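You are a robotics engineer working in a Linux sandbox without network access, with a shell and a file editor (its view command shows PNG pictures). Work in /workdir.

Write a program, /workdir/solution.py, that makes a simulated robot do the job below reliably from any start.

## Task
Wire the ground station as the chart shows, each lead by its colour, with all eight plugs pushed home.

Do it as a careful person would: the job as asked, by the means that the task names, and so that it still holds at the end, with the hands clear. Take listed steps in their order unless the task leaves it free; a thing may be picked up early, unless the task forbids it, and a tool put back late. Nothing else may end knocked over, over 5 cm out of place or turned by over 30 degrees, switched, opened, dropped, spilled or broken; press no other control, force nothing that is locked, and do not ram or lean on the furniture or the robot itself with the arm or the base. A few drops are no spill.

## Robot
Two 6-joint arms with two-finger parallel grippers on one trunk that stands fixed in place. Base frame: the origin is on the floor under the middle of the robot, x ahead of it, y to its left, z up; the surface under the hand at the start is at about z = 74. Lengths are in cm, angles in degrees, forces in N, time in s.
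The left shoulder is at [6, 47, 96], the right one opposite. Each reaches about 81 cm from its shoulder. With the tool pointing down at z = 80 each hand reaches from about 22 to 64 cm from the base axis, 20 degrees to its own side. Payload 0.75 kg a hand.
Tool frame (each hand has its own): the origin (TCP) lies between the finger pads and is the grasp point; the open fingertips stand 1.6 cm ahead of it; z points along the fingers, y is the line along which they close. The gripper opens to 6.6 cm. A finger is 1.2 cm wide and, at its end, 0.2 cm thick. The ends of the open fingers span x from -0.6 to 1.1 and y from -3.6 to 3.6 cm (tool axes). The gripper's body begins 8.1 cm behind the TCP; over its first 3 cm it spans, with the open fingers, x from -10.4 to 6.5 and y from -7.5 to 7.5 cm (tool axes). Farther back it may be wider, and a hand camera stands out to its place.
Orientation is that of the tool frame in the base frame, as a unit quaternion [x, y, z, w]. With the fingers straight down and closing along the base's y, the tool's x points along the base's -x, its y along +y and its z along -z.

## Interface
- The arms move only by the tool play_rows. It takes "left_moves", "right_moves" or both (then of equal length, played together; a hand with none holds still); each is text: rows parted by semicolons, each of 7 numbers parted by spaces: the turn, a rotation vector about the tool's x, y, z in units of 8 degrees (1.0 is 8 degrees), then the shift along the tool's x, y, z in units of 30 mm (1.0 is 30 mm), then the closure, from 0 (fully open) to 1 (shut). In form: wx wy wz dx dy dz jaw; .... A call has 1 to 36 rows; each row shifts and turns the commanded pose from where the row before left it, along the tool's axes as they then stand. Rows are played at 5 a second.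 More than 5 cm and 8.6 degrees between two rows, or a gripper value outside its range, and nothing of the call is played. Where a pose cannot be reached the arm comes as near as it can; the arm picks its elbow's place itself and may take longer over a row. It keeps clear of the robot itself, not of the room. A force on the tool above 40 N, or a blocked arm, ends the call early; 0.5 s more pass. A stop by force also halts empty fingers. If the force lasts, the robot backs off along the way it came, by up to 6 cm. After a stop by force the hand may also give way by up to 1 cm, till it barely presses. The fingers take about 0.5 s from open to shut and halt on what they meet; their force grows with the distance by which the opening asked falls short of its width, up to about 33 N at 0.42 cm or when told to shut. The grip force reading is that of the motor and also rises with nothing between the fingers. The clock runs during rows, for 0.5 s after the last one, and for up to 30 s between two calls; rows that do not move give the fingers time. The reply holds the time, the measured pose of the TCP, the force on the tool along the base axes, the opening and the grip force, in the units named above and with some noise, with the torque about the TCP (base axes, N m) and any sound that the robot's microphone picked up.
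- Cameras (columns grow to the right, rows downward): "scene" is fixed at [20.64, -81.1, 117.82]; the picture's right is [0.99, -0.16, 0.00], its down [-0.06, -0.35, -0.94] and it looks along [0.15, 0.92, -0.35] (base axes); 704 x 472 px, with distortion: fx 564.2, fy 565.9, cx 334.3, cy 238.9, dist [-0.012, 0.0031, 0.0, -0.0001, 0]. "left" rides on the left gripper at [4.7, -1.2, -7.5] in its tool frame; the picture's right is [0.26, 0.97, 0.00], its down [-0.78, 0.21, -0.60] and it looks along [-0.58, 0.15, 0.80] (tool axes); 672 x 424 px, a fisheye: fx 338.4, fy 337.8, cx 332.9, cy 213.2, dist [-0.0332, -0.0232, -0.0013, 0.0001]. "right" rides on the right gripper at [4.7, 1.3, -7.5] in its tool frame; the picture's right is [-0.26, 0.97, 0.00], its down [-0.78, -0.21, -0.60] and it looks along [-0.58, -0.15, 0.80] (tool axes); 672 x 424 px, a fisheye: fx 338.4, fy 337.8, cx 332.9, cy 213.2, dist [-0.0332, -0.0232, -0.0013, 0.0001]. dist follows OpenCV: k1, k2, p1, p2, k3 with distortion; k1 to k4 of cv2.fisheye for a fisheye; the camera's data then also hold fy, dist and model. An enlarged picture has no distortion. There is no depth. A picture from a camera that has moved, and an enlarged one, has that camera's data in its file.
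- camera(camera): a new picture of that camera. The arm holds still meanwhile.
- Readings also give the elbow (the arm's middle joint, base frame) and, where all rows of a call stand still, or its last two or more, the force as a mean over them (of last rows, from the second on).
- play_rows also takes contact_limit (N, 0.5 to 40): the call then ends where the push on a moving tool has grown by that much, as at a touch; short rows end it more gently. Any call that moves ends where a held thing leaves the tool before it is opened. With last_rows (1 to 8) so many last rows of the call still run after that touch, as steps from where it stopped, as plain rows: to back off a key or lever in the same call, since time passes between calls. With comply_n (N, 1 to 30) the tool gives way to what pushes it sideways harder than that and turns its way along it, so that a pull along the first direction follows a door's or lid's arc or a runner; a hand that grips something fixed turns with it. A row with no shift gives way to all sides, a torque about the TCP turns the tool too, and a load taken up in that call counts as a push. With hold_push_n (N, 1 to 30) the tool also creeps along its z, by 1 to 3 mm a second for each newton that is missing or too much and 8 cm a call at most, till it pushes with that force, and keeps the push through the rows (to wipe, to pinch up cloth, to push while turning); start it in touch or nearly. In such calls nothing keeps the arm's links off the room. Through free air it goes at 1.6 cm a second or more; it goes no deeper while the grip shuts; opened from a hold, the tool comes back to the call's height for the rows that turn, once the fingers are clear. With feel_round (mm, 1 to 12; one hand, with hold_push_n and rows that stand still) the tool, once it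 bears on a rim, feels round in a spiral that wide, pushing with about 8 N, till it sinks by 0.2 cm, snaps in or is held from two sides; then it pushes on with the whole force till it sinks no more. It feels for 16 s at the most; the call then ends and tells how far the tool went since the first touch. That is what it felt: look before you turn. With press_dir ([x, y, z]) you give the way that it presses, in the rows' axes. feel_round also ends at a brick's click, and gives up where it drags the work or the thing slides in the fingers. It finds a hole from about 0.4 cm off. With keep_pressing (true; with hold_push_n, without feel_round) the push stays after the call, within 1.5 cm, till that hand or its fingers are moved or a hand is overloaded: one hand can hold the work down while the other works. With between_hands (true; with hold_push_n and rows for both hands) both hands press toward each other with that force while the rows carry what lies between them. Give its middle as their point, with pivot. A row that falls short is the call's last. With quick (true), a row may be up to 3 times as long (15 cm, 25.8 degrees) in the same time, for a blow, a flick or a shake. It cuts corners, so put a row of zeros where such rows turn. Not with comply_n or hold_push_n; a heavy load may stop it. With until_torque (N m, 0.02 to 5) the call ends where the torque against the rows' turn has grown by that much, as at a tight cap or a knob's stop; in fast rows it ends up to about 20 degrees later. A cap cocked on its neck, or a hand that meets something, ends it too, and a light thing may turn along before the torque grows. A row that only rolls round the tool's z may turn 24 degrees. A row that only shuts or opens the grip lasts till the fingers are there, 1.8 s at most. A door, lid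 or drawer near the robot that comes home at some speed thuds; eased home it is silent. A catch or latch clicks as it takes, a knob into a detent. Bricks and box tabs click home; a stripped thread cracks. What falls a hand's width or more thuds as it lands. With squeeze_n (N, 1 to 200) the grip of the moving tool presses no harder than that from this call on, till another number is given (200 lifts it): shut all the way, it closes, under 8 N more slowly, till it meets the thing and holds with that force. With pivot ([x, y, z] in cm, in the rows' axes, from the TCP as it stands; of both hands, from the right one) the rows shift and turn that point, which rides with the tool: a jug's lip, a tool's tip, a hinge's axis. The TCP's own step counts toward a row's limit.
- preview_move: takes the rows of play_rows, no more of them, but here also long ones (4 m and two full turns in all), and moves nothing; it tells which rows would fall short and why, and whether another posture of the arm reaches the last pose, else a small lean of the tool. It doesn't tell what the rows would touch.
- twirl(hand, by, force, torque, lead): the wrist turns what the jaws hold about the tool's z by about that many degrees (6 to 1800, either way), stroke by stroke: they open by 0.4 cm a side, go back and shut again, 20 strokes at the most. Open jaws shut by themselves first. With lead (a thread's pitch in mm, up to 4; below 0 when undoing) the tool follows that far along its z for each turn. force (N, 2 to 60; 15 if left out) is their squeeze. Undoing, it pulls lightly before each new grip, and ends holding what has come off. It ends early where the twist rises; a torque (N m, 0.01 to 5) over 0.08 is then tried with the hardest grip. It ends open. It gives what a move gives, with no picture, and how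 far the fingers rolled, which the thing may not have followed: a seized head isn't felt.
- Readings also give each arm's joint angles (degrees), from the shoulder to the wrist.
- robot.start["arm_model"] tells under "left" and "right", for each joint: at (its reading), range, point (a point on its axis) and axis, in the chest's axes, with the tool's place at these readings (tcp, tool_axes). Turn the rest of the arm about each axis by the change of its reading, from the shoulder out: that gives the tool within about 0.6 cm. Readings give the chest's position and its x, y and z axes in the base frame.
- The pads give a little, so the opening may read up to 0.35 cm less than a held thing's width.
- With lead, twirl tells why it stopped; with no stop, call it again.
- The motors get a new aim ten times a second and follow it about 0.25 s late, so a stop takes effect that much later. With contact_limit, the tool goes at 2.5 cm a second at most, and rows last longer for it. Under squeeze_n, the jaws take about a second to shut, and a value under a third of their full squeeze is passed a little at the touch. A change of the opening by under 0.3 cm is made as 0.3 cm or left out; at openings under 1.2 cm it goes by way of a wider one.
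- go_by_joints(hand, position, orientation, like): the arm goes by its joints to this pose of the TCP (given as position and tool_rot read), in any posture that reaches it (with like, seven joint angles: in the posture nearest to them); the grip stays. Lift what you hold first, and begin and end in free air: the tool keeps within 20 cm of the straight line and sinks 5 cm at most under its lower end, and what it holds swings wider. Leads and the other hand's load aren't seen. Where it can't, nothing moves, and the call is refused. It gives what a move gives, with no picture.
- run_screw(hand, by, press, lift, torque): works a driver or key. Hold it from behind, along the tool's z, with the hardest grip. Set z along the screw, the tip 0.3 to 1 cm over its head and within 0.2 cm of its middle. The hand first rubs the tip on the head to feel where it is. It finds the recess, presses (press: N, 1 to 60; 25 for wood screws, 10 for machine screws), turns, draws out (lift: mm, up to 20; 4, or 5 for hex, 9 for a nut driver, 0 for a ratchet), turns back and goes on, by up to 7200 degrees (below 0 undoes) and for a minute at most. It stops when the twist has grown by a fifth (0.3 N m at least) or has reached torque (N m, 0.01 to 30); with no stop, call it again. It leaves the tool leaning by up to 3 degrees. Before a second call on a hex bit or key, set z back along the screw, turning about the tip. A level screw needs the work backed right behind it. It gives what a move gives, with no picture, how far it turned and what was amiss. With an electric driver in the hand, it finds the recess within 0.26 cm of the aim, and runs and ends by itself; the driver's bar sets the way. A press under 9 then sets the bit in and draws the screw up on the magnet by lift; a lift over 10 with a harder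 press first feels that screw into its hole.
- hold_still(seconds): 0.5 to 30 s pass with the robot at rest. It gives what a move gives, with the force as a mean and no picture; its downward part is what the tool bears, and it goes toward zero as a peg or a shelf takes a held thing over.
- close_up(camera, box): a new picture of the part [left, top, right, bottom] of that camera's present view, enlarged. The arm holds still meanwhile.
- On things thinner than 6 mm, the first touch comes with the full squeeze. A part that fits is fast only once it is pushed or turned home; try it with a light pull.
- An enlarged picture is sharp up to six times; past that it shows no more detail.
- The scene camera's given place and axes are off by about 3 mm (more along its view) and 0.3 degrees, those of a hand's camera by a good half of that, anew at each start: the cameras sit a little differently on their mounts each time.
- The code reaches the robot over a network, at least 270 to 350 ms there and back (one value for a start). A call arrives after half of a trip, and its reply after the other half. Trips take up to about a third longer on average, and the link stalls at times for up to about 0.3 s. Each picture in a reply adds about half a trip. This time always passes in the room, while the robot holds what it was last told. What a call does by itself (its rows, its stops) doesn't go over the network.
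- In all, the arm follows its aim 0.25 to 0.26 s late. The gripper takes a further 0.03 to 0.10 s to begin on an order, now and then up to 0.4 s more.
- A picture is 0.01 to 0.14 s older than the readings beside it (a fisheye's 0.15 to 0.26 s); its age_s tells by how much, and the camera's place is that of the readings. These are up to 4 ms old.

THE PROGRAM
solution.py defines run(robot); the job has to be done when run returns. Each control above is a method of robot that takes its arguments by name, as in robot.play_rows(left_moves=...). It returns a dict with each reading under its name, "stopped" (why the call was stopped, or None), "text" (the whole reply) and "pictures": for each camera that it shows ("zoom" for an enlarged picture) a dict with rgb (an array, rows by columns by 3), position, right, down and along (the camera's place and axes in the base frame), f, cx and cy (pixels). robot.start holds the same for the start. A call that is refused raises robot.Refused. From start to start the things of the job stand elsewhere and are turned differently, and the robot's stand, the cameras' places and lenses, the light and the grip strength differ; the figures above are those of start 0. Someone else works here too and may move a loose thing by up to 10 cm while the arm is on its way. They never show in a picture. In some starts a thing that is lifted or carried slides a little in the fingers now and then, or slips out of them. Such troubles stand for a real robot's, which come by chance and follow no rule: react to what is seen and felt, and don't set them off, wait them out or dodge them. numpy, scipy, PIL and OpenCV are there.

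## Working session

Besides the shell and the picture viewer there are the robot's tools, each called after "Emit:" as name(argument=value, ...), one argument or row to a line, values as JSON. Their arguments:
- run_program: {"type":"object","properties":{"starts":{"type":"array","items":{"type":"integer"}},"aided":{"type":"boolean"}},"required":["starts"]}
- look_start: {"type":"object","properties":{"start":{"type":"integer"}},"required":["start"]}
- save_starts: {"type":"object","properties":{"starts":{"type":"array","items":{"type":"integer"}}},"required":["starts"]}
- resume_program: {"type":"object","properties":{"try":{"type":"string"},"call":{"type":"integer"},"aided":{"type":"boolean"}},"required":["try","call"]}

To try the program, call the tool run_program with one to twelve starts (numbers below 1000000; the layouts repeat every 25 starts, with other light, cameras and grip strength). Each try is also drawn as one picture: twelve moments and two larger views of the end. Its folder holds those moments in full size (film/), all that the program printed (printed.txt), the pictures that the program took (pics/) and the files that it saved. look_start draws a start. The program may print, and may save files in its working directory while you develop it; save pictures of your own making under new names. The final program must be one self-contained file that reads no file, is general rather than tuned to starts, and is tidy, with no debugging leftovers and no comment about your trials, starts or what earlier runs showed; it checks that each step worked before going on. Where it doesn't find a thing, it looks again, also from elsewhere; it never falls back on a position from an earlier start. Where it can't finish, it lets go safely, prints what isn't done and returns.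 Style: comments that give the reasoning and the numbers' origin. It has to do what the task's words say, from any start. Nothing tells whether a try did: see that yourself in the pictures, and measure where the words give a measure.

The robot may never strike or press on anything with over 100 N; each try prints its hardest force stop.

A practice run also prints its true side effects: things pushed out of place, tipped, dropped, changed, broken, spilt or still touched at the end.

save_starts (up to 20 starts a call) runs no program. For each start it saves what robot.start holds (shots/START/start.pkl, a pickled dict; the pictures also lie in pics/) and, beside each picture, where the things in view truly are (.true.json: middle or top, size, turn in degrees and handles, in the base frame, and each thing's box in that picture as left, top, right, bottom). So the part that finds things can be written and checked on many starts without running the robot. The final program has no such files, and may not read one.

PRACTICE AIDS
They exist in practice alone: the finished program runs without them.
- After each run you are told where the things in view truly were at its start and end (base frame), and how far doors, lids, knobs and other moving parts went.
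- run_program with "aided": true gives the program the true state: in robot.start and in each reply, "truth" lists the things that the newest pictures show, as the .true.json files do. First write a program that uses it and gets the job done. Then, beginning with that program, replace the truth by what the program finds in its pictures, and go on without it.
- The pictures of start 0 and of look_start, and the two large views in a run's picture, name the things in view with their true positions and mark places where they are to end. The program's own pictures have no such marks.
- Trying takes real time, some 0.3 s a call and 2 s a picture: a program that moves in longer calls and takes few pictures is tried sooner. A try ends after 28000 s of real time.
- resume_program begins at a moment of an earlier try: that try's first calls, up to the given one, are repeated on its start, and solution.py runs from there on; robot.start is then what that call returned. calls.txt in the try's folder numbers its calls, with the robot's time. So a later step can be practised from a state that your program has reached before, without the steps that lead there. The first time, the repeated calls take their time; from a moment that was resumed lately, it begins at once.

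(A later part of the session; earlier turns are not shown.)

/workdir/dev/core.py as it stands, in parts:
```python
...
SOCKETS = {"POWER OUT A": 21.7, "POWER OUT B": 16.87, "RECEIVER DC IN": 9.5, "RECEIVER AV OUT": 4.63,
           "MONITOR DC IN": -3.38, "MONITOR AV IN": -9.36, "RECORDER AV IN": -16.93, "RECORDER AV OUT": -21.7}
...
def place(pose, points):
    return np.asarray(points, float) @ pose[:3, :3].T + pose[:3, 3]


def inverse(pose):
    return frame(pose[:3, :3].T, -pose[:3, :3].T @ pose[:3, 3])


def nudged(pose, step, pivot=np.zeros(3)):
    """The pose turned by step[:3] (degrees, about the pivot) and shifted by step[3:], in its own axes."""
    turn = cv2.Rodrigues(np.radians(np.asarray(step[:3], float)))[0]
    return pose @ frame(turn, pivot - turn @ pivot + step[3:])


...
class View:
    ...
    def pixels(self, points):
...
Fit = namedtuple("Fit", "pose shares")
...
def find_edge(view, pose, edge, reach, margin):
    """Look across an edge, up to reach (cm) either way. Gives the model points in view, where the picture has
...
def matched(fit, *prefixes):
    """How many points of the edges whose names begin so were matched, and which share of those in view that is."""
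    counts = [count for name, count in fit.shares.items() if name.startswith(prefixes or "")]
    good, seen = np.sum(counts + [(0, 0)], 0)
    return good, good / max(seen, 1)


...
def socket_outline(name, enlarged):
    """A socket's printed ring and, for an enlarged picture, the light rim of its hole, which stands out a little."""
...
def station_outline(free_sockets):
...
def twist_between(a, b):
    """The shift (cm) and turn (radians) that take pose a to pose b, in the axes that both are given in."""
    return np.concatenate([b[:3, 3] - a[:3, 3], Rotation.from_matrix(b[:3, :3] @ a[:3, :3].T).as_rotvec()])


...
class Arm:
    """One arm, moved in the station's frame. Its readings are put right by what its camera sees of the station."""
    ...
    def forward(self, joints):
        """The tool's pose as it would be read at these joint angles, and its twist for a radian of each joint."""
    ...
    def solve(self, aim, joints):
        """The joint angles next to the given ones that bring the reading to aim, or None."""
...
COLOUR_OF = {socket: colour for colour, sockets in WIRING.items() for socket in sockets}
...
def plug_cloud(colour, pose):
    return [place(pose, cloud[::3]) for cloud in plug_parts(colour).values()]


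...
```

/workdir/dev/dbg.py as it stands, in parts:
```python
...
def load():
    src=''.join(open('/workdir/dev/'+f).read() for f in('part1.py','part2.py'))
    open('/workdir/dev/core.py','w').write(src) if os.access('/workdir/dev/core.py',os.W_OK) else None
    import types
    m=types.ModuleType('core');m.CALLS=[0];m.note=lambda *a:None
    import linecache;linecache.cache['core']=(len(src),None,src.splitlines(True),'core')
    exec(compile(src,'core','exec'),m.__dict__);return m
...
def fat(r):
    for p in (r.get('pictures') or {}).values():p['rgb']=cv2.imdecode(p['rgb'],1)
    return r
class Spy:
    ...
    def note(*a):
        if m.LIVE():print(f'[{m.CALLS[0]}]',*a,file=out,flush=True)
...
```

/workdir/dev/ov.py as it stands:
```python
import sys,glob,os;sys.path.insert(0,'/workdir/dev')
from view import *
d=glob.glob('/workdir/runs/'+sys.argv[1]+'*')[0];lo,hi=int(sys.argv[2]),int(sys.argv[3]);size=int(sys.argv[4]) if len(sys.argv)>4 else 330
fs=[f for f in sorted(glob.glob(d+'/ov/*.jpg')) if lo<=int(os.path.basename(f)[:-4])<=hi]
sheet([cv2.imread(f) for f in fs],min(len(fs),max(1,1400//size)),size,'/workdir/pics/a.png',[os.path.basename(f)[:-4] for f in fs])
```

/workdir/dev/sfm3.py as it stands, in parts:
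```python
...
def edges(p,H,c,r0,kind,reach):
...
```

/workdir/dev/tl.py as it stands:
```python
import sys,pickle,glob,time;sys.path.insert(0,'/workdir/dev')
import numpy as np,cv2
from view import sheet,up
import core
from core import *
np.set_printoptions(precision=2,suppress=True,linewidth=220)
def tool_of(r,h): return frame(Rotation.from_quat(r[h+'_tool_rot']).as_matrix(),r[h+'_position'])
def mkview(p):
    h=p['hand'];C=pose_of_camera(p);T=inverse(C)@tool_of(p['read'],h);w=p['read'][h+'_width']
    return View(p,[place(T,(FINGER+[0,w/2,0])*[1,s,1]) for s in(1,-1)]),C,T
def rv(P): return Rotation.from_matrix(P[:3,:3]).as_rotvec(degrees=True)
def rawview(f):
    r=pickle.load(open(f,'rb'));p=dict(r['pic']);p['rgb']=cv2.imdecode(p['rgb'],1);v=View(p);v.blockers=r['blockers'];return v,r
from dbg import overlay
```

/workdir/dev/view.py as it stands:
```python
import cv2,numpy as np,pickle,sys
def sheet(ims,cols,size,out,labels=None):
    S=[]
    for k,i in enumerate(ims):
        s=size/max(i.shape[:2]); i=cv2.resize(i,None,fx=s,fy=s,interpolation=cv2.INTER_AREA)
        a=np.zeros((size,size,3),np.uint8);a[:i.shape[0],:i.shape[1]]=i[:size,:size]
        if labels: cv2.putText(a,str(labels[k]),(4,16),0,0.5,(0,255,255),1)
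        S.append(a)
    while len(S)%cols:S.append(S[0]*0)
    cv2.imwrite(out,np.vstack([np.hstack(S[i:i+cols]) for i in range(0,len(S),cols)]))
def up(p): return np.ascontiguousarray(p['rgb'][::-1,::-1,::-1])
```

Emit:
run_program(
  starts=[0,9],
)

```text
start 0: the program ran to its end; ended at 976 s after 537 calls; force stops 1, the hardest at 40 N; side effects: none; picture: runs/013_start0/film.png
truly, at the start (base frame, cm): power lead middle [30.9, -4.9, 74.3]; power plug middle [40.1, 2.8, 74.7], turned -68.0 degrees; power plug middle [42.8, -3.8, 74.7], turned -68.0 degrees; power lead middle [34.1, 20.7, 74.3]; power plug middle [45.6, 24.3, 74.7], turned -90.0 degrees; power plug middle [45.5, 17.1, 74.7], turned -90.0 degrees; video lead middle [34.8, -17.4, 74.3]; video plug middle [45.4, -11.1, 74.7], turned -76.0 degrees; video plug middle [47.1, -18.1, 74.7], turned -76.0 degrees; video lead middle [27.2, -22.3, 74.4]; video plug middle [39.5, -22.4, 74.7], turned -107.0 degrees; video plug middle [37.4, -29.3, 74.7], turned -107.0 degrees; propeller carton middle [42.0, 36.0, 74.9], turned -6.0 degrees; wiring chart middle [72.3, 5.7, 87.3], turned -84.0 degrees
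truly, at the end (base frame, cm): power lead middle [38.0, 8.0, 76.3]; power plug middle [49.3, 11.6, 78.4], turned -90.0 degrees; power plug middle [49.2, 4.1, 78.4], turned -88.0 degrees; power lead middle [36.2, 19.2, 75.4]; power plug middle [45.6, 24.3, 74.7], turned -91.0 degrees; power plug middle [49.2, 16.4, 78.5], turned -90.0 degrees; video lead middle [39.2, -11.4, 76.2]; video plug middle [49.5, -0.6, 78.4], turned -90.0 degrees; video plug middle [49.5, -22.2, 78.4], turned -90.0 degrees; video lead middle [39.7, -20.2, 76.4]; video plug middle [49.5, -27.0, 78.4], turned -90.0 degrees; video plug middle [49.5, -14.6, 78.4], turned -90.0 degrees; brown pizza-style box right front ear middle [32.6, 46.4, 74.1], turned to -0.0 degrees (shut 90.0, open 0.0); propeller carton middle [42.0, 36.0, 74.9], turned -6.0 degrees; brown pizza-style box right side middle [41.8, 46.4, 74.1], turned to 0.0 degrees (shut 90.0, open 0.0); brown pizza-style box wall top middle [30.0, 57.5, 74.1], turned to -0.0 degrees (shut 90.0, open 0.0)
truly, parts that move: brown pizza-style box right front ear turns from 90 (shut) to 0 (open) degrees: -0 at the start, -0 to -0 on the way, -0 at the end; brown pizza-style box right side turns from 90 (shut) to 0 (open) degrees: 0 at the start, 0 to 0 on the way, 0 at the end; brown pizza-style box wall top turns from 90 (shut) to 0 (open) degrees: -0 at the start, -0 to -0 on the way, -0 at the end; brown pizza-style box right back ear turns from 90 (shut) to 0 (open) degrees: 0 at the start, 0 to 0 on the way, 0 at the end; brown pizza-style box front wall turns from 90 (shut) to 0 (open) degrees: -0 at the start, -0 to -0 on the way, -0 at the end

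start 9: the program ran to its end; ended at 540 s after 267 calls; force stops 3, the hardest at 46 N; side effects: none; picture: runs/013_start9/film.png
truly, at the start (base frame, cm): power lead middle [28.8, -6.8, 74.3]; power plug middle [40.0, -2.5, 74.7], turned -86.0 degrees; power plug middle [40.5, -9.7, 74.7], turned -86.0 degrees; power lead middle [27.9, -4.0, 74.4]; power plug middle [38.8, 1.0, 74.7], turned -83.0 degrees; power plug middle [39.8, -6.1, 74.7], turned -83.0 degrees; video lead middle [28.6, -25.5, 74.3]; video plug middle [39.4, -20.2, 74.7], turned -76.0 degrees; video plug middle [40.9, -26.6, 74.7], turned -80.0 degrees; video lead middle [29.0, -38.1, 74.3]; video plug middle [40.5, -35.3, 74.7], turned -89.0 degrees; video plug middle [40.9, -40.6, 74.7], turned -90.0 degrees; propeller carton middle [42.0, 26.0, 74.9], turned -6.0 degrees
truly, at the end (base frame, cm): power lead middle [34.6, -1.1, 75.3]; power plug middle [49.2, 1.6, 78.5], turned -90.0 degrees; power plug middle [40.7, -9.7, 74.7], turned -100.0 degrees; power lead middle [35.7, 5.8, 75.5]; power plug middle [49.2, 6.4, 78.4], turned -89.0 degrees; power plug middle [40.4, -6.2, 74.7], turned -138.0 degrees; video lead middle [36.5, -32.6, 75.8]; video plug middle [40.6, -19.9, 74.7], turned -28.0 degrees; video plug middle [49.4, -32.1, 78.2], turned -102.0 degrees; video lead middle [36.8, -34.7, 75.7]; video plug middle [49.5, -37.0, 78.4], turned -90.0 degrees; video plug middle [44.4, -28.4, 74.9], turned -56.0 degrees; brown pizza-style box right front ear middle [32.6, 36.4, 74.1], turned to -0.0 degrees (shut 90.0, open 0.0); brown pizza-style box right side middle [41.8, 36.4, 74.1], turned to 0.0 degrees (shut 90.0, open 0.0); brown pizza-style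 box wall top middle [30.0, 47.5, 74.1], turned to -0.0 degrees (shut 90.0, open 0.0); brown pizza-style box front wall middle [32.8, 47.5, 74.1], turned to -0.0 degrees (shut 90.0, open 0.0)
truly, parts that move: brown pizza-style box right front ear turns from 90 (shut) to 0 (open) degrees: -0 at the start, -0 to -0 on the way, -0 at the end; brown pizza-style box wall top turns from 90 (shut) to 0 (open) degrees: -0 at the start, -0 to -0 on the way, -0 at the end; brown pizza-style box inner wall turns from 90 (shut) to 0 (open) degrees: -0 at the start, -0 to -0 on the way, -0 at the end; brown pizza-style box front wall turns from 90 (shut) to 0 (open) degrees: -0 at the start, -0 to -0 on the way, -0 at the end; brown pizza-style box right side turns from 90 (shut) to 0 (open) degrees: 0 at the start, 0 to 0 on the way, 0 at the end; brown pizza-style box right back ear turns from 90 (shut) to 0 (open) degrees: 0 at the start, 0 to 0 on the way, 0 at the end; brown pizza-style box right lid wing turns from 90 (shut) to 0 (open) degrees: 0 at the start, 0 to 0 on the way, 0 at the end
    ~~~~~~~~~~~^^^^^
  File "core", line 901, in let_go
    arm.move(backed(arm.pose, 3), shifted(backed(arm.pose, 6), x=-1, z=3), step=1.2)
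    ~~~~~~~~^^^^^^^^^^^^^^^^^^^^^^^^^^^^^^^^^^^^^^^^^^^^^^^^^^^^^^^^^^^^^^^^^^^^^^^^
  File "core", line 603, in move
    self.play(rows + self.still(1), **options)
    ~~~~~~~~~^^^^^^^^^^^^^^^^^^^^^^^^^^^^^^^^^
  File "core", line 560, in play
    raise Failed(self.reply["stopped"])
core.Failed: stopped in row 6 (right hand): the force on the tool passed its limit at 46 N (the readings are from after the stop); the commanded pose is now the measured one
```

```bash
cd /workdir && for s in 0 9; do python - <<E
import pickle,glob,os,time
print([ (os.path.basename(f),time.strftime('%H:%M:%S',time.gmtime(os.path.getmtime(f)))) for f in sorted(glob.glob('runs/013_start$s/ov/*'))[::25]])
E
done; ls runs/013_start0; du -sh runs; df -h . | tail -1; grep -E "TEXT|=====|FAILED|RETRY|BAD|loose|steps|END|NO STEP" runs/013_start0/log.txt | cut -c1-230 | head -70
```

```text
[('003.jpg', '21:07:04'), ('103.jpg', '21:10:01'), ('239.jpg', '21:13:36'), ('394.jpg', '21:19:26'), ('508.jpg', '21:23:12')]
[('003.jpg', '21:07:04'), ('114.jpg', '21:10:06'), ('229.jpg', '21:13:32')]
calls.txt
film
film.png
log.txt
ov
pics
printed.txt
raw
solution.py
tape.pkl
716M	runs
/dev/vda        252G  2.3G   79G   3% /
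[6] loose white(-13,-24,-18:1.00) white(-11,-17,-18:1.00) yellow(-4,-13,15:0.93) yellow(-5,-6,12:0.84) red(-8,1,21:0.95) red(-10,8,21:0.97) black(-5,22,3:0.86)
[6] steps [(0.0, 'red', 8, 'l', 25, 'POWER OUT B'), (0.0, 'black', 22, 'l', 25, 'POWER OUT A'), (1.0, 'red', 8, 'l', 35, 'POWER OUT B'), (1.0, 'black', 22, 'l', 35, 'POWER OUT A')]
[6] ===== red left 25 POWER OUT B
[39] TEXT heard: snap
[47] loose white(-11,-17,-15:1.00) yellow(-4,-13,15:0.93) yellow(-5,-5,12:0.74) red(-7,2,-21:0.95) black(-5,22,3:0.84)
[47] steps [(-2.0, 'red', 2, 'l', 25, 'RECEIVER DC IN'), (-1.0, 'red', 2, 'l', 35, 'RECEIVER DC IN'), (-0.4, 'red', 2, 'r', 25, 'RECEIVER DC IN'), (-0.4, 'red', 2, 'r', 35, 'RECEIVER DC IN')]
[47] ===== red left 25 RECEIVER DC IN
[79] TEXT heard: snap
[87] loose white(-11,-17,-18:1.00) yellow(-4,-13,15:0.92) yellow(-5,-6,12:0.80) black(-5,22,0:0.84)
[87] steps [(0.0, 'white', -17, 'r', 25, 'RECORDER AV OUT'), (0.0, 'yellow', -6, 'r', 25, 'RECEIVER AV OUT'), (1.0, 'white', -17, 'r', 35, 'RECORDER AV OUT'), (1.0, 'yellow', -6, 'r', 35, 'RECEIVER AV OUT')]
[87] ===== white right 25 RECORDER AV OUT
[121] TEXT heard: snap
[129] loose white(-12,-26,-24:1.00) yellow(-4,-13,12:0.93) yellow(-6,-7,12:0.78) black(-5,22,0:0.87)
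[129] steps [(0.0, 'yellow', -13, 'r', 25, 'RECORDER AV IN'), (0.0, 'yellow', -7, 'r', 25, 'RECEIVER AV OUT'), (1.0, 'yellow', -13, 'r', 35, 'RECORDER AV IN'), (1.0, 'yellow', -7, 'r', 35, 'RECEIVER AV OUT')]
[129] ===== yellow right 25 RECORDER AV IN
[159] RETRY
[186] TEXT heard: snap
[194] loose white(-11,-27,-36:1.00) yellow(-6,-7,12:0.87) black(-5,22,0:0.90)
[194] steps [(-2.0, 'yellow', -7, 'r', 25, 'RECEIVER AV OUT'), (-1.0, 'yellow', -7, 'r', 35, 'RECEIVER AV OUT'), (2.1, 'black', 22, 'l', 25, 'POWER OUT A'), (3.1, 'black', 22, 'l', 35, 'POWER OUT A')]
[194] ===== yellow right 25 RECEIVER AV OUT
[228] TEXT heard: snap
[236] loose white(-12,-27,-36:1.00) black(-5,22,0:0.91)
[236] steps [(-2.0, 'white', -27, 'r', 25, 'MONITOR AV IN'), (-1.0, 'white', -27, 'r', 35, 'MONITOR AV IN'), (2.9, 'black', 22, 'l', 25, 'POWER OUT A'), (3.8, 'black', 22, 'l', 35, 'POWER OUT A')]
[236] ===== white right 25 MONITOR AV IN
[239] orient BAD [14.    0.7  19.    0.83] [ 0.17 -0.64  0.5  -0.91 -0.05 -0.96]
[276] RETRY
[312] RETRY
[342] TEXT stopped in row 3 (right hand): the force on the tool passed its limit at 40 N (the readings are from after the stop); the commanded pose is now the measured one
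[342] FAILED stopped in row 3 (right hand): the force on the tool passed its limit at 40 N (the readings are from after the stop); the commanded pose is now the measured one
[352] loose white(-11,-9,57:1.00) black(-5,22,3:0.90)
[352] steps [(-1.0, 'white', -9, 'r', 35, 'MONITOR AV IN'), (0.0, 'white', -9, 'r', 25, 'MONITOR AV IN'), (1.8, 'black', 22, 'l', 25, 'POWER OUT A'), (2.8, 'black', 22, 'l', 35, 'POWER OUT A')]
[352] ===== white right 35 MONITOR AV IN
[355] orient BAD [52.   0.6 66.   0.9] [ 0.61  1.07 -0.01  1.99 -1.66  0.62]
[355] FAILED the plug is not where it was seen
[362] loose white(-11,-9,54:1.00) black(-5,22,0:0.90)
[362] steps [(0.0, 'white', -9, 'r', 25, 'MONITOR AV IN'), (1.0, 'white', -9, 'r', 35, 'MONITOR AV IN'), (2.1, 'black', 22, 'l', 25, 'POWER OUT A'), (3.1, 'black', 22, 'l', 35, 'POWER OUT A')]
[362] ===== white right 25 MONITOR AV IN
[375] orient BAD [13.    0.93 62.    0.97] [ 0.41 -0.12  0.22 -1.63 -0.88 -2.48]
[379] mouth BAD {'ring': (0, 20), 'rim': (0, 24), 'hole': (3, 24)} [ 0.01 -0.2   0.05]
[383] mouth BAD {'ring': (1, 10)} [-0.24 -0.17 -0.53]
[392] RETRY
[394] orient BAD [ 6.    0.15 65.    0.97] [-0.26 -0.62  0.87 -0.08 -0.45 -0.68]
[398] mouth BAD {'ring': (0, 17), 'rim': (0, 19), 'hole': (3, 21)} [-0.03 -0.23 -0.02]
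[402] mouth BAD {'ring': (1, 12)} [-0.21 -0.24 -0.47]
[411] RETRY
[413] orient BAD [ 7.    0.14 67.    0.96] [-0.67 -0.07  0.85 -0.18 -1.61 -0.78]
[417] mouth BAD {'ring': (0, 19), 'rim': (2, 24), 'hole': (0, 24)} [ 0.03 -0.26  0.12]
[421] mouth BAD {'ring': (0, 19), 'rim': (0, 24), 'hole': (0, 24)} [ 0. -0.  0.]
[430] RETRY
[431] FAILED the plug does not go in
[441] loose white(-9,-5,42:1.00) black(-5,22,0:0.90)
[441] steps [(1.0, 'white', -5, 'r', 35, 'MONITOR AV IN'), (2.0, 'white', -5, 'r', 25, 'MONITOR AV IN'), (2.9, 'black', 22, 'l', 25, 'POWER OUT A'), (3.8, 'black', 22, 'l', 35, 'POWER OUT A')]
[441] ===== white right 35 MONITOR AV IN
[444] orient BAD [59.    0.6  53.    0.93] [ 1.19 -0.15  0.09 -0.92 -2.32 -1.98]
[444] FAILED the plug is not where it was seen
[451] loose white(-9,-5,42:1.00) black(-5,22,0:0.89)
[451] steps [(2.0, 'white', -5, 'r', 25, 'MONITOR AV IN'), (2.9, 'black', 22, 'l', 25, 'POWER OUT A'), (3.0, 'white', -5, 'r', 35, 'MONITOR AV IN'), (3.8, 'black', 22, 'l', 35, 'POWER OUT A')]
[451] ===== white right 25 MONITOR AV IN
[484] TEXT heard: snap
[489] orient BAD [64.    0.53 28.    0.82] [-0.78  0.3   0.24  1.21  2.09  2.33]
[492] loose black(-5,22,0:0.92)
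[492] steps [(2.9, 'black', 22, 'l', 25, 'POWER OUT A'), (3.8, 'black', 22, 'l', 35, 'POWER OUT A'), (6.9, 'black', 22, 'l', 35, 'MONITOR DC IN')]
[492] ===== black left 25 POWER OUT A
[527] TEXT heard: snap
[535] orient BAD [64.    0.53 27.    0.82] [-0.66  0.35  0.28  1.23  2.32  2.36]
[535] loose 
[535] steps []
[535] NO STEP
[537] END 7
```

```bash
cd /workdir && grep -E "TEXT|=====|FAILED|RETRY|BAD|loose|steps|END|NO STEP" runs/013_start9/log.txt | cut -c1-230 | head -50
```

```text
[6] loose white(-10,-20,0:1.00) yellow(-10,-11,12:0.91) yellow(-11,-5,15:0.87) red(-10,5,6:0.97) black(-11,9,9:0.94) red(-11,13,3:0.95) black(-12,16,9:0.94)
[6] steps [(0.0, 'white', -20, 'r', 25, 'RECORDER AV OUT'), (0.0, 'black', 16, 'l', 25, 'POWER OUT A'), (1.0, 'white', -20, 'r', 35, 'RECORDER AV OUT'), (1.0, 'black', 16, 'l', 35, 'POWER OUT A')]
[6] ===== white right 25 RECORDER AV OUT
[43] TEXT heard: snap
[51] loose yellow(-10,-11,12:0.90) yellow(-11,-5,15:0.87) red(-10,5,6:0.98) black(-11,9,9:0.96) red(-10,12,6:0.95) black(-12,16,6:0.94)
[51] steps [(0.0, 'yellow', -11, 'r', 25, 'RECORDER AV IN'), (0.0, 'black', 16, 'l', 25, 'POWER OUT A'), (1.0, 'yellow', -11, 'r', 35, 'RECORDER AV IN'), (1.0, 'black', 16, 'l', 35, 'POWER OUT A')]
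[51] ===== yellow right 25 RECORDER AV IN
[90] TEXT heard: snap
[98] loose yellow(-11,-5,30:0.89) red(-10,6,6:0.98) black(-11,9,9:0.95) red(-11,13,3:0.95) black(-12,16,6:0.93)
[98] steps [(0.0, 'black', 16, 'l', 25, 'POWER OUT A'), (1.0, 'black', 16, 'l', 35, 'POWER OUT A'), (2.5, 'black', 16, 'r', 25, 'POWER OUT A'), (2.9, 'black', 16, 'r', 35, 'POWER OUT A')]
[98] ===== black left 25 POWER OUT A
[133] TEXT heard: snap
[141] loose yellow(-11,-5,33:0.88) red(-10,6,6:0.98) black(-10,10,-24:0.86) red(-11,13,3:0.97)
[141] steps [(0.0, 'red', 13, 'l', 25, 'POWER OUT B'), (0.6, 'red', 13, 'r', 25, 'POWER OUT B'), (1.0, 'red', 13, 'r', 35, 'POWER OUT B'), (1.0, 'red', 13, 'l', 35, 'POWER OUT B')]
[141] ===== red left 25 POWER OUT B
[174] TEXT heard: snap
[182] loose white(-10,-25,9:0.99) yellow(-11,-5,33:0.88) red(-10,6,-6:0.99) black(-10,10,-45:0.92)
[182] steps [(-2.0, 'white', -25, 'r', 25, 'MONITOR AV IN'), (-1.0, 'white', -25, 'r', 35, 'MONITOR AV IN'), (3.1, 'black', 10, 'r', 25, 'MONITOR DC IN'), (4.1, 'black', 10, 'r', 35, 'MONITOR DC IN')]
[182] ===== white right 25 MONITOR AV IN
[184] orient BAD [ 0.    0.   23.    0.49] [ 0.15 -0.08  0.04  2.41 -0.37 -1.65]
[194] orient BAD [34.   0.6 56.   0.9] [-0.34 -0.44 -0.79 -0.65 -5.05 -0.66]
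[198] mouth BAD {'ring': (1, 19), 'rim': (2, 16), 'hole': (3, 18)} [-0.15  0.41  0.23]
[202] mouth BAD {'ring': (1, 24), 'rim': (1, 24), 'hole': (4, 24)} [0.07 0.29 0.13]
[208] TEXT stopped in row 4 (right hand): the force on the tool passed its limit at 40 N (the readings are from after the stop); the commanded pose is now the measured one
[208] FAILED stopped in row 4 (right hand): the force on the tool passed its limit at 40 N (the readings are from after the stop); the commanded pose is now the measured one
[218] orient BAD [ 0.  0. 36.  1.] [ 0.02  0.17  0.29 -0.23  0.33 -0.13]
[218] loose white(-10,-11,42:1.00) yellow(-10,-5,54:0.86) red(-10,6,-6:0.99) black(-10,10,-45:0.91)
[218] steps [(-1.0, 'white', -11, 'r', 35, 'MONITOR AV IN'), (0.0, 'white', -11, 'r', 25, 'MONITOR AV IN'), (5.6, 'black', 10, 'r', 25, 'MONITOR DC IN'), (6.4, 'yellow', -5, 'r', 25, 'RECEIVER AV OUT')]
[218] ===== white right 35 MONITOR AV IN
[245] RETRY
[252] mouth BAD {'ring': (6, 6)} [-0.01  0.01 -0.01]
[256] mouth BAD {} [0. 0. 0.]
[262] TEXT stopped in row 6 (right hand): the force on the tool passed its limit at 40 N (the readings are from after the stop); the commanded pose is now the measured one
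[262] FAILED stopped in row 6 (right hand): the force on the tool passed its limit at 40 N (the readings are from after the stop); the commanded pose is now the measured one
[267] TEXT stopped in row 6 (right hand): the force on the tool passed its limit at 46 N (the readings are from after the stop); the commanded pose is now the measured one
```

```bash
cd /workdir && awk -F'[][]' '$2>=129 && $2<=160 || $2>=236 && $2<=290' runs/013_start0/log.txt | cut -c1-170; rm -f pics/a.png; python dev/ov.py 013_start0 236 290 345
```

```text
[129] orient ok [40.    1.   54.    0.98] [-0.94  0.15  0.41 -0.47 -0.78 -0.52]
[129] loose white(-12,-26,-24:1.00) yellow(-4,-13,12:0.93) yellow(-6,-7,12:0.78) black(-5,22,0:0.87)
[129] steps [(0.0, 'yellow', -13, 'r', 25, 'RECORDER AV IN'), (0.0, 'yellow', -7, 'r', 25, 'RECEIVER AV OUT'), (1.0, 'yellow', -13, 'r', 35, 'RECORDER AV IN'), (1.0, 'yel
[129] ===== yellow right 25 RECORDER AV IN
[132] orient ok [20.    1.   71.    0.97] [ 0.54 -0.14 -0.22 -0.95 -1.55 -0.9 ]
[132] near [0.99]
[134] plug {'body': (92, 109), 'boot': (17, 17), 'pin': (22, 22)} [ 0.03 -1.75 -0.92 -0.03 -0.09 -0.05]
[135] down [-4.7 -5.2  4.2] [ 0.08 -0.03  0.2 ]
[136] plug {'body': (84, 107), 'boot': (17, 17), 'pin': (10, 13)} [ 0.05  0.23  0.21 -0.13 -0.01 -0.01]
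[136] before [ 0.08  0.02 -0.25] [ 0.2 -1.8 -0.3]
[137] width 1.29
[140] plug {'body': (83, 109), 'boot': (15, 15), 'pin': (9, 14)} [-0.48  0.43 -0.31  0.    0.23 -0.01]
[142] orient ok [62.    1.   30.    0.94] [ 0.18  0.11  0.03 -0.31  0.62 -0.21]
[146] plug {'body': (81, 109), 'boot': (15, 15), 'pin': (6, 14)} [ 0.25 -0.02  0.04 -0.    0.    0.01]
[146] mouth ok {'ring': (21, 21), 'rim': (24, 24), 'hole': (24, 24)} [ 0.06 -0.   -0.01]
[146] tip [-1.11  0.01  0.06] [ 0.5 -0.  -0.2]
[150] plug {'body': (81, 109), 'boot': (15, 15), 'pin': (9, 14)} [-0.05  0.14 -0.07 -0.02  0.    0.02]
[150] mouth ok {'ring': (17, 17), 'rim': (17, 17), 'hole': (14, 14)} [-0.06  0.03  0.03]
[150] tip [-0.34  0.06  0.11] [-0.2 -0.1  0.5]
[155] push 2 [ 0.24 -0.21 -0.1 ] [ 4.6  4.3 -4.6] [ 0.3 -0.1 -0.1]
[156] push 4 [ 0.2  -0.31 -0.1 ] [-1.4  1.1 -3.5] [ 0.1  0.1 -0.2]
[157] push 6 [ 0.2  -0.31 -0.09] [-5.4 -0.  -4. ] [ 0.2  0.1 -0. ]
[158] push 8 [ 0.21 -0.36 -0.06] [-5.8  2.9 -1.5] [-0.2  0.1 -0.1]
[159] RETRY
[236] orient ok [40.    1.   48.    0.96] [-0.21 -0.09  0.07 -0.02 -0.31  0.08]
[236] loose white(-12,-27,-36:1.00) black(-5,22,0:0.91)
[236] steps [(-2.0, 'white', -27, 'r', 25, 'MONITOR AV IN'), (-1.0, 'white', -27, 'r', 35, 'MONITOR AV IN'), (2.9, 'black', 22, 'l', 25, 'POWER OUT A'), (3.8, 'black', 22
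[236] ===== white right 25 MONITOR AV IN
[239] orient BAD [14.    0.7  19.    0.83] [ 0.17 -0.64  0.5  -0.91 -0.05 -0.96]
[239] near [0.97]
[241] plug {'body': (107, 107), 'boot': (15, 15), 'pin': (19, 20)} [ 1.31  1.7  -2.83  0.16 -0.25 -0.26]
[242] down [-4.2 -2.   4.4] [ 0.05  0.22 -0.01]
[243] plug {'body': (104, 108), 'boot': (14, 14), 'pin': (7, 9)} [-0.1   0.27 -0.01  0.01 -0.13  0.01]
[243] before [-0.1  -0.38  0.02] [ 1.3  2.1 -0.6]
[244] width 1.29
[247] plug {'body': (76, 110), 'boot': (14, 14), 'pin': (9, 10)} [-1.97 -1.72 -0.18  0.18  0.25  0.4 ]
[249] orient ok [22.    0.88 50.    0.86] [ 1.8  -0.45  0.42 -0.16  3.14 -0.27]
[253] plug {'body': (71, 110), 'boot': (10, 13), 'pin': (5, 8)} [ 0.04  0.28 -0.28  0.01 -0.   -0.01]
[253] mouth ok {'ring': (17, 17), 'rim': (21, 21), 'hole': (24, 24)} [ 0.4   0.01 -0.26]
[253] tip [-1.43 -0.03  0.33] [-0.2  0.3 -0.7]
[257] plug {'body': (80, 110), 'boot': (12, 13), 'pin': (7, 8)} [ 0.06 -0.02 -0.13 -0.02  0.    0.01]
[257] mouth ok {'ring': (17, 17), 'rim': (18, 18), 'hole': (18, 18)} [ 0.06 -0.06 -0.02]
[257] tip [-0.59  0.08  0.01] [ 0.1  0.  -0.1]
[262] push 2 [ 0.35 -0.03  0.03] [-5.4 -5.9  2.6] [-0.   0.   0.2]
[263] push 4 [ 0.51 -0.    0.03] [-8.7 -5.3  2. ] [-0.4 -0.1  0.1]
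[264] push 6 [ 0.62 -0.05  0.04] [-9.8 -5.   1.8] [-0.5  0.   0.1]
[265] push 8 [ 0.69 -0.05  0.01] [-12.4  -5.4   4.5] [-0.2  0.  -0.1]
[266] push 10 [ 0.93 -0.05  0.07] [-10.4  -2.1   2. ] [ 0.1  0.1 -0. ]
[267] push 12 [ 0.95 -0.05  0.06] [-19.8  -7.5   3.2] [ 0.   0.2 -0.2]
[268] push 14 [ 0.96 -0.07  0.06] [-21.1  -6.5   6.1] [-0.2  0.2 -0.2]
[269] push 16 [ 1.   -0.08  0.06] [-21.5  -5.3   8.1] [-0.2  0.1 -0.1]
[270] push 18 [ 1.   -0.08  0.06] [-24.3  -6.8   7.5] [-0.2  0.  -0.1]
[271] push 20 [ 1.04 -0.07  0.06] [-27.5  -4.8   8.4] [-0.1  0.   0. ]
[272] push 22 [ 1.05 -0.08  0.05] [-25.3  -3.6   9.1] [-0.1  0.  -0.1]
[273] push 24 [ 1.04 -0.05  0.04] [-30.7  -5.7   8.4] [-0.1  0.   0.1]
[274] push 26 [ 1.05 -0.05  0.04] [-35.4  -8.5   8.3] [-0.3 -0.   0.3]
[275] push 28 [ 1.07 -0.07  0.04] [-36.4  -7.9  10.3] [-0.1  0.  -0.1]
[276] RETRY
[285] orient ok [24.    0.96 50.    0.85] [ 0.98 -0.22  0.16  0.04  1.59  0.21]
[289] plug {'body': (67, 110), 'boot': (10, 15), 'pin': (9, 9)} [ 0.57 -0.53 -0.33 -0.03 -0.    0.02]
[289] mouth ok {'ring': (20, 20), 'rim': (24, 24), 'hole': (24, 24)} [ 0.56 -0.03 -0.24]
[289] tip [-1.58  0.07  0.28] [ 0.7 -0.6 -0.3]
```

View /workdir/pics/a.png

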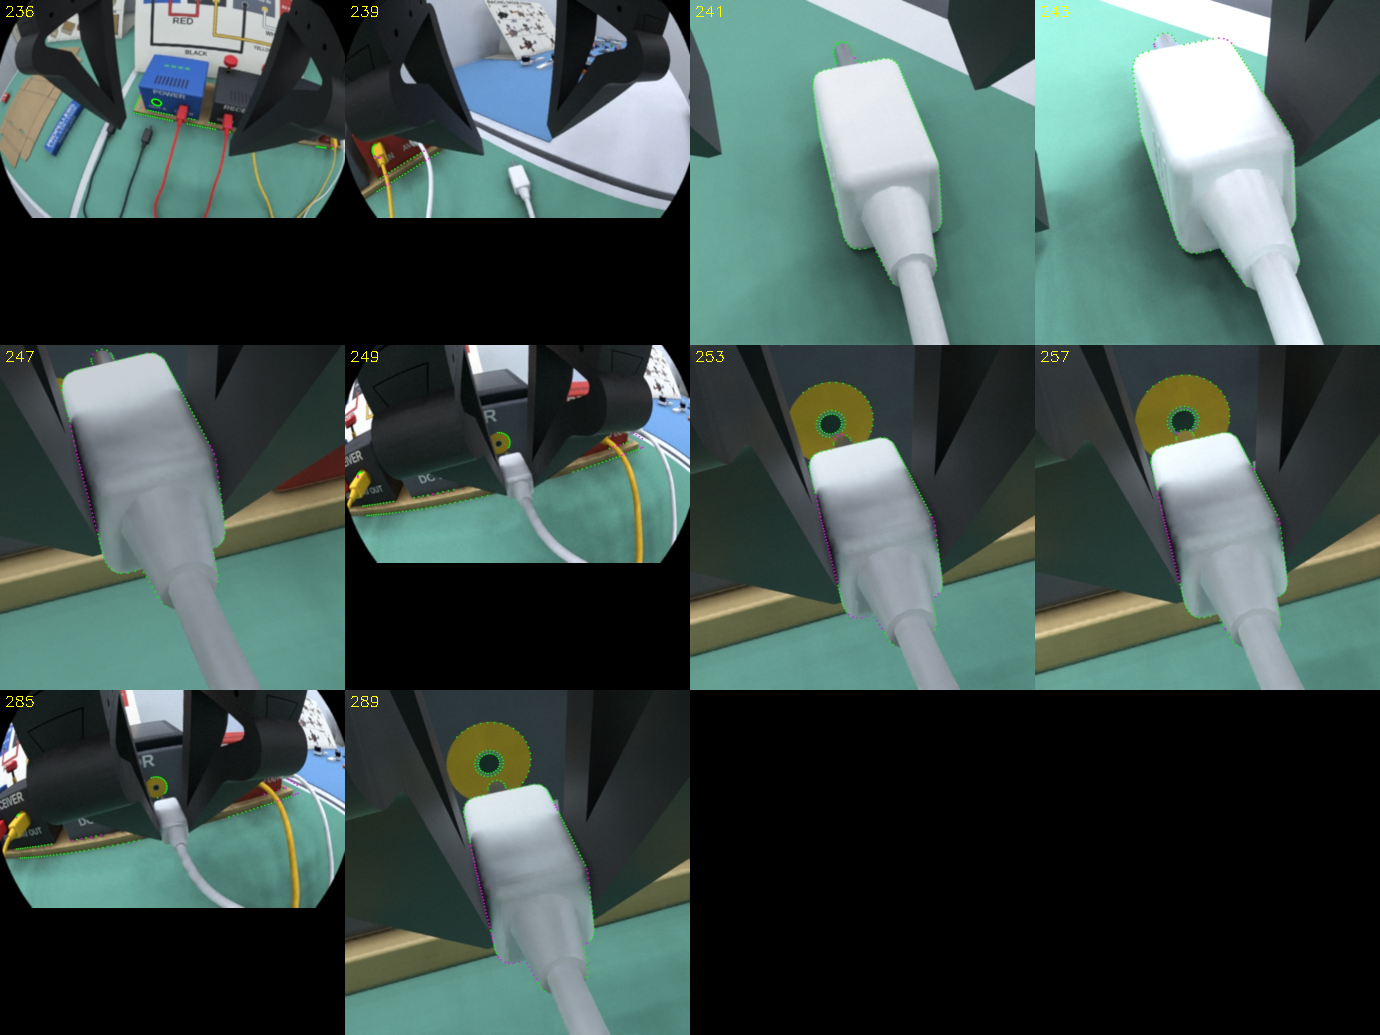

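```bash
cd /workdir && cat > dev/t_cal.py <<'E'
from tl import *
import dbg
def tape(run):
    f=open(f'runs/{run}/tape.pkl','rb');out=[]
    while True:
        try:out.append(pickle.load(f))
        except EOFError:return out
class R:pass
def arms_of(run):
    T=tape(run);r=R();r.start=dbg.fat(T[0]);return T,r
if __name__=='__main__':
  for run in sys.argv[1:]:
    T,r=arms_of(run)
    for side in('left','right'):
      for f in sorted(glob.glob(f'runs/{run}/raw/*.pkl')):
        rec=pickle.load(open(f,'rb'));n=int(f[-7:-4])
        if rec['side']!=side:continue
        for ft in rec['fits']:
            if ft['caller']!='fit_station':continue
            arm=Arm(r,side,inverse(rec['base']));arm.note(T[n-1])
            fit=Fit(ft['pose'],ft['shares']);rings=[k for k,v in fit.shares.items() if k.startswith('ring') and v[0]>=10]
            if len(rings)<2 or matched(fit,'ring')[1]<0.8:continue
            true=inverse(ft['pose'])@inverse(arm.mount);tw=twist_between(rec['read'],true)
            print(side[0],n,len(rings),'at',rec['read'][:3,3].round(0),'q',arm.joints[Arm.JOINTS].round(0),'err',tw[:3],np.degrees(tw[3:]).round(1),'as joints',np.degrees(np.linalg.solve(arm.forward(arm.joints)[1],tw)).round(1))
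E
python dev/t_cal.py 013_start0 013_start9
```

```text
l 6 3 at [-13.  15.  22.] q [50. 29. 69.  0. 83. 50.] err [-0.34 -0.75 -0.23] [ 3.2 -3.2  2.7] as joints [ 2.7  1.2 -1.5 -4.5  0.7  6. ]
l 8 3 at [-13.   8.   8.] q [ 62.  45.  68. -23.  64.  91.] err [ 0.01 -0.93 -0.15] [ 0.9 -3.8  1.8] as joints [ 1.8  2.1 -2.7 -4.3  1.6  5.1]
l 18 2 at [-5. 18.  6.] q [ 47.  38.  87. -21.  42.  59.] err [-0.01 -0.96 -0.17] [ 1.3 -3.3  1.1] as joints [ 2.2  1.2 -1.  -6.2  0.3  7.3]
l 44 2 at [-13.  16.  21.] q [48. 28. 70.  3. 84. 47.] err [-0.07 -0.75 -0.65] [ 3.9 -3.   2.8] as joints [ 2.6  1.9 -2.  -4.7  0.8  6.1]
l 50 3 at [-10.   4.   8.] q [ 58.  44.  71. -13.  44.  43.] err [-0.14 -0.94 -0.37] [ 1.1 -3.   1.5] as joints [ 2.   1.7 -2.  -5.9  0.6  6.4]
l 532 2 at [-13.  16.  22.] q [48. 28. 69.  4. 84. 45.] err [-0.2  -0.85 -0.94] [ 4.1 -3.5  3. ] as joints [ 3.   1.7 -1.2 -5.3 -0.3  6.6]
r 3 3 at [-13. -15.  22.] q [40. 12. 94.  0. 74. 40.] err [-0.23 -1.44 -0.4 ] [0.6 1.7 1. ] as joints [-2.1 -1.2  2.5  1.6 -0.4 -3.5]
r 47 3 at [-13. -14.  22.] q [42. 14. 92. -2. 74. 43.] err [-0.26 -1.54 -0.38] [0.6 1.5 0.9] as joints [-2.  -1.6  3.1  1.5 -0.9 -3.3]
r 87 3 at [-13. -13.  22.] q [42. 14. 91. -2. 75. 43.] err [-0.2  -1.6  -0.32] [0.8 1.6 1. ] as joints [-2.3 -1.7  3.1  1.8 -0.8 -3.7]
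r 89 3 at [-14. -14.   9.] q [ 53.  20. 115. -39.  43. 100.] err [ 0.47 -1.73 -0.31] [-1.2  0.5 -1.1] as joints [-1.9 -0.3  1.3 -0.4 -0.  -0.6]
r 99 2 at [ -5. -20.   6.] q [ 34.  25. 116. -37.  23.  66.] err [ 0.59 -1.69 -0.39] [-1.   0.4 -0.9] as joints [-2.2  0.4  0.3 -0.4 -0.1 -1.1]
r 126 3 at [-13. -13.  22.] q [42. 13. 92. -0. 74. 41.] err [-0.24 -1.4  -0.36] [0.5 1.7 0.6] as joints [-1.9 -1.3  2.5  1.5 -0.3 -2.9]
r 142 2 at [ -6. -16.   5.] q [ 39.  28. 109. -31.  28.  65.] err [ 0.55 -1.68 -0.42] [-0.8  0.7 -0.5] as joints [-2.2  0.1  0.7  0.7 -0.3 -2.3]
r 162 2 at [ -6. -16.   6.] q [ 39.  27. 110. -33.  26.  66.] err [ 0.59 -1.72 -0.41] [-0.9  0.7 -0.7] as joints [-2.2  0.1  0.6  0.5 -0.1 -2. ]
r 191 3 at [-13. -13.  22.] q [42. 12. 92. -0. 74. 41.] err [-0.22 -1.54 -0.26] [0.5 1.8 1. ] as joints [-2.2 -1.5  2.6  1.7 -0.2 -3.6]
r 197 2 at [-9. -6.  8.] q [ 51.  30. 100. -32.  35.  63.] err [ 0.59 -1.65 -0.33] [-1.1  0.6 -0.9] as joints [-1.7 -0.4  1.2  0.1  0.1 -1. ]
r 207 2 at [-6.  6.  6.] q [ 56.  54.  58. -22.  56.  67.] err [ 0.28 -1.58 -0.24] [-0.8  0.5 -0.4] as joints [-1.1 -1.8  3.9 -0.2 -1.3 -0.2]
r 233 3 at [-14. -13.  23.] q [42. 12. 93.  1. 74. 42.] err [-0.21 -1.51 -0.3 ] [0.5 1.7 1. ] as joints [-2.1 -1.4  2.6  1.7 -0.2 -3.6]
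r 349 2 at [-14. -13.  22.] q [45. 10. 97. -5. 69. 48.] err [-0.21 -1.47 -0.38] [0.3 1.7 0.6] as joints [-2.  -1.3  2.5  1.7 -0.3 -3.1]
l 6 2 at [-15.  17.  21.] q [57. 39. 52. -0. 90. 56.] err [-1.35 -0.01 -0.62] [ 0.6 -2.2  1.4] as joints [ 2.  -2.7  6.  -2.1 -3.9  3.5]
l 51 2 at [-14.  17.  22.] q [55. 42. 45.  2. 95. 53.] err [-1.47  0.07 -0.5 ] [ 0.5 -2.2  1.2] as joints [ 2.  -4.2  8.5 -2.  -5.3  2.9]
l 98 2 at [-13.  18.  22.] q [55. 43. 44.  2. 95. 54.] err [-1.45  0.01 -0.53] [ 0.7 -2.2  1.4] as joints [ 2.  -3.9  8.  -2.1 -4.9  3.1]
l 100 2 at [-13.  16.   9.] q [ 64.  43.  72. -25.  58.  81.] err [-0.91  0.21 -0.81] [ 0.1 -2.6  1.3] as joints [ 1.7 -0.4  3.3 -4.  -2.   5.9]
l 110 2 at [-4. 21.  6.] q [ 51.  46.  70. -19.  53.  61.] err [-0.81  0.25 -0.32] [-0.1 -2.4  1. ] as joints [ 1.2 -1.6  4.4 -3.7 -3.2  5.1]
l 138 2 at [-14.  17.  22.] q [56. 41. 46.  2. 94. 55.] err [-1.48  0.07 -0.55] [ 0.4 -2.1  1.3] as joints [ 2.  -4.1  8.4 -1.9 -5.2  3. ]
l 154 2 at [-4. 16.  6.] q [ 55.  54.  56. -20.  60.  62.] err [-0.72  0.22 -0.35] [-0.1 -2.2  1. ] as joints [ 1.1 -1.8  4.9 -3.3 -3.3  4.6]
l 179 2 at [-14.  17.  22.] q [56. 41. 47.  2. 94. 56.] err [-1.21 -0.23 -0.9 ] [ 1.2 -2.2  1.7] as joints [ 2.1 -2.   5.3 -2.5 -3.6  3.6]
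r 9 2 at [-12. -20.   8.] q [ 27.   7. 138. -39.  19.  59.] err [-0.79  0.12 -0.06] [ 2.3 -0.3 -3.4] as joints [ 0.5 -1.   1.8 -1.1 -1.3  5.7]
r 19 3 at [ -5. -22.   6.] q [ 18.  19. 125. -28.  17.  38.] err [-0.75 -0.07  0.03] [ 2.2 -1.5 -3.3] as joints [ 0.1 -1.3  2.9 -4.  -3.   8. ]
r 48 3 at [-12. -15.  21.] q [ 29.   5. 105.  -2.  73.  26.] err [-1.24  0.24 -0.31] [ 2.5 -1.2 -2.4] as joints [ 0.3 -2.9  4.3  1.8 -3.6  2.3]
r 64 2 at [ -4. -17.   5.] q [ 23.  24. 114. -11.  30.  29.] err [-0.67 -0.    0.01] [ 2.2 -1.2 -3.3] as joints [-0.  -1.4  2.9  0.5 -3.3  3.4]
r 95 3 at [-13. -15.  22.] q [ 29.   4. 105.  -2.  74.  26.] err [-1.37 -0.12 -0.3 ] [ 3.2 -1.4 -2. ] as joints [-0.4 -3.8  5.3  2.3 -4.3  1.1]
r 221 2 at [-12. -13.   7.] q [ 26.  12. 137.  76.   8. -92.] err [-0.59 -0.39  0.01] [ 1.2 -0.5 -3.9] as joints [  0.6  -1.    2.5  18.5  -2.1 -14.4]
r 248 3 at [ -4. -14.   6.] q [  24.   22.  130.  174.   15. -174.] err [-0.88 -0.66 -0.05] [ 1.6  0.4 -3.3] as joints [ 0.2 -0.9  2.6  5.3  1.9 -1.5]
```

```bash
cd /workdir && cat > dev/t_info.py <<'E'
"""collect per-view camera pose + information, then fit fault models"""
from t_cal import *
def info(view,pose,edges,reach,margin,pivot):
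    finds={n:find_edge(view,pose,e,reach,margin) for n,e in edges.items()};finds={n:f for n,f in finds.items() if f}
    if not finds:return None
    pts,found,nor,sc,cl=(np.concatenate(p) for p in zip(*finds.values()))
    w=cl*np.concatenate([[edges[n].weight*4/max(len(f[0]),20)]*len(f[0]) for n,f in finds.items()])
    noise=np.maximum(reach*sc/5,0.6)
    mis=lambda t:((view.pixels(place(nudged(pose,t,pivot),pts))-found)*nor).sum(1)/noise
    m=mis(np.zeros(6));J=np.stack([(mis(0.01*a)-m)/0.01 for a in np.eye(6)],1);T=(w/(1+m**2)**2)[:,None]*J
    return T.T@J,T.T@m
D={}
for run in sys.argv[1:]:
    T,r=arms_of(run)
    for f in sorted(glob.glob(f'runs/{run}/raw/*.pkl')):
        v,rec=rawview(f);n=int(f[-7:-4]);side=rec['side']
        for ft in rec['fits']:
            fit=Fit(ft['pose'],ft['shares'])
            arm=Arm(r,side,inverse(rec['base']));arm.note(T[n-1])
            true=inverse(ft['pose'])@inverse(arm.mount)
            if ft['caller']=='fit_station':
                if matched(fit,'ring')[1]<0.7 or matched(fit,'ring')[0]<15:continue
                I=info(v,ft['pose'],station_outline(SOCKETS),0.15,0.015,true[:3,3]);kind='whole'
            elif ft['caller']=='sight_socket':
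                if matched(fit)[1]<0.8 or matched(fit)[0]<25:continue
                s=list(ft['shares'])[0].split(' ',1)[1];v.blockers=v.blockers+plug_cloud(COLOUR_OF[s],rec['fits'][0]['pose'])
                I=info(v,ft['pose'],socket_outline(s,True),0.06,0.006,true[:3,3]);kind='zoom'
            else:continue
            o=[3,4,5,0,1,2];tw=twist_between(rec['read'],true);tw[3:]=np.degrees(tw[3:]);A=I[0][np.ix_(o,o)];b=A@tw+I[1][o]
            D.setdefault((run,side),[]).append(dict(n=n,kind=kind,A=A,b=b,tw=tw,J=arm.forward(arm.joints)[1],q=arm.joints[Arm.JOINTS],read=rec['read'],cam=(rec['read']@arm.mount)[:3,3],shoulder=place(arm.chest,arm.model['point'][1])))
pickle.dump(D,open('/tmp/info.pkl','wb'))
E
python dev/t_info.py 013_start0 013_start9 012_start0; cat > dev/t_kal.py <<'E'
from tl import *
D=pickle.load(open('/tmp/info.pkl','rb'))
def skew(v):return np.cross(np.eye(3),v)
def H(d):
    k=np.pi/180;J=d['J'].copy();J[:3]*=k;R=d['read'][:3,:3];p=d['read'][:3,3]
    base=np.eye(6);base[:3,3:]=-skew(p)*k
    mount=np.zeros((6,6));mount[:3,:3]=R;mount[3:,3:]=R;mount[:3,3:]=-skew(p-d['cam'])@R*k
    sag=J[:,[1,2,4]]*J[2,[1,2,4]]/0.5
    return np.hstack([J,base,mount,sag,np.eye(6)])
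def run(par,verbose=False):
    sj,sb,sbr,sm,smr,ss,tp,tr,L,floor=par;tot=0
    for key,v in D.items():
        Pt=np.diag(np.array([tp]*3+[tr]*3)**2)
        P=np.diag(np.array([sj]*6+[sb,sb,0.3,sbr,sbr,0.5]+[sm]*3+[smr]*3+[ss]*3+[tp]*3+[tr]*3)**2);x=np.zeros(len(P));q=v[0]['q']
        for d in v:
            rho=np.exp(-np.linalg.norm(d['q']-q)/L-floor);q=d['q'];x[-6:]*=rho;P[-6:]*=rho;P[:,-6:]*=rho;P[-6:,-6:]+=(1-rho**2)*Pt
            h=H(d);S=h@P@h.T;e=h@x;Sp=np.linalg.inv(np.linalg.inv(S)+d['A']);g=d['b']-d['A']@e;de=Sp@g
            A=d['A']+1e-3*np.eye(6);z=np.linalg.solve(A,g);chi=z@np.linalg.solve(S+np.linalg.inv(A),z)
            tot+=10*np.log(1+chi/10)*1.6+np.linalg.slogdet(np.eye(6)+S@d['A'])[1]
            G=P@h.T@np.linalg.inv(S);x+=G@de;P-=G@(S-Sp)@G.T
            if verbose:print(key[0][4:],key[1][0],d['n'],d['kind'],d['read'][:3,3].round(0),'chi',round(chi,1),'step',de,'sd',np.sqrt(np.diag(Sp))[3:],'err',(e+de)[3:].round(1))
        if verbose:print(x)
    return tot
from scipy.optimize import minimize
p0=np.log([2,0.6,0.2,0.15,0.2,0.5,0.15,0.5,20,0.01])
r=minimize(lambda p:run(np.exp(p))+((p-p0)**2).sum()*0.5,p0,method='Powell',options=dict(maxiter=3,xtol=0.05));print(np.exp(r.x).round(3).tolist(),r.fun)
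run(np.exp(r.x),True)
E
python dev/t_kal.py | cut -c1-170 | awk 'NR==1 || !/zoom/'
```

```text
Traceback (most recent call last):
  File "/workdir/dev/t_info.py", line 19, in <module>
    arm=Arm(r,side,inverse(rec['base']));arm.note(T[n-1])
                                         ~~~~~~~~^^^^^^^^
  File "/workdir/dev/core.py", line 513, in note
    self.read = self.base @ frame(Rotation.from_quat(reply[f"{self.side}_tool_rot"]).as_matrix(), reply[f"{self.side}_position"])
                                                     ~~~~~^^^^^^^^^^^^^^^^^^^^^^^^^
KeyError: 'right_tool_rot'
Traceback (most recent call last):
  File "/workdir/dev/t_kal.py", line 2, in <module>
    D=pickle.load(open('/tmp/info.pkl','rb'))
                  ~~~~^^^^^^^^^^^^^^^^^^^^^^
FileNotFoundError: [Errno 2] No such file or directory: '/tmp/info.pkl'
```

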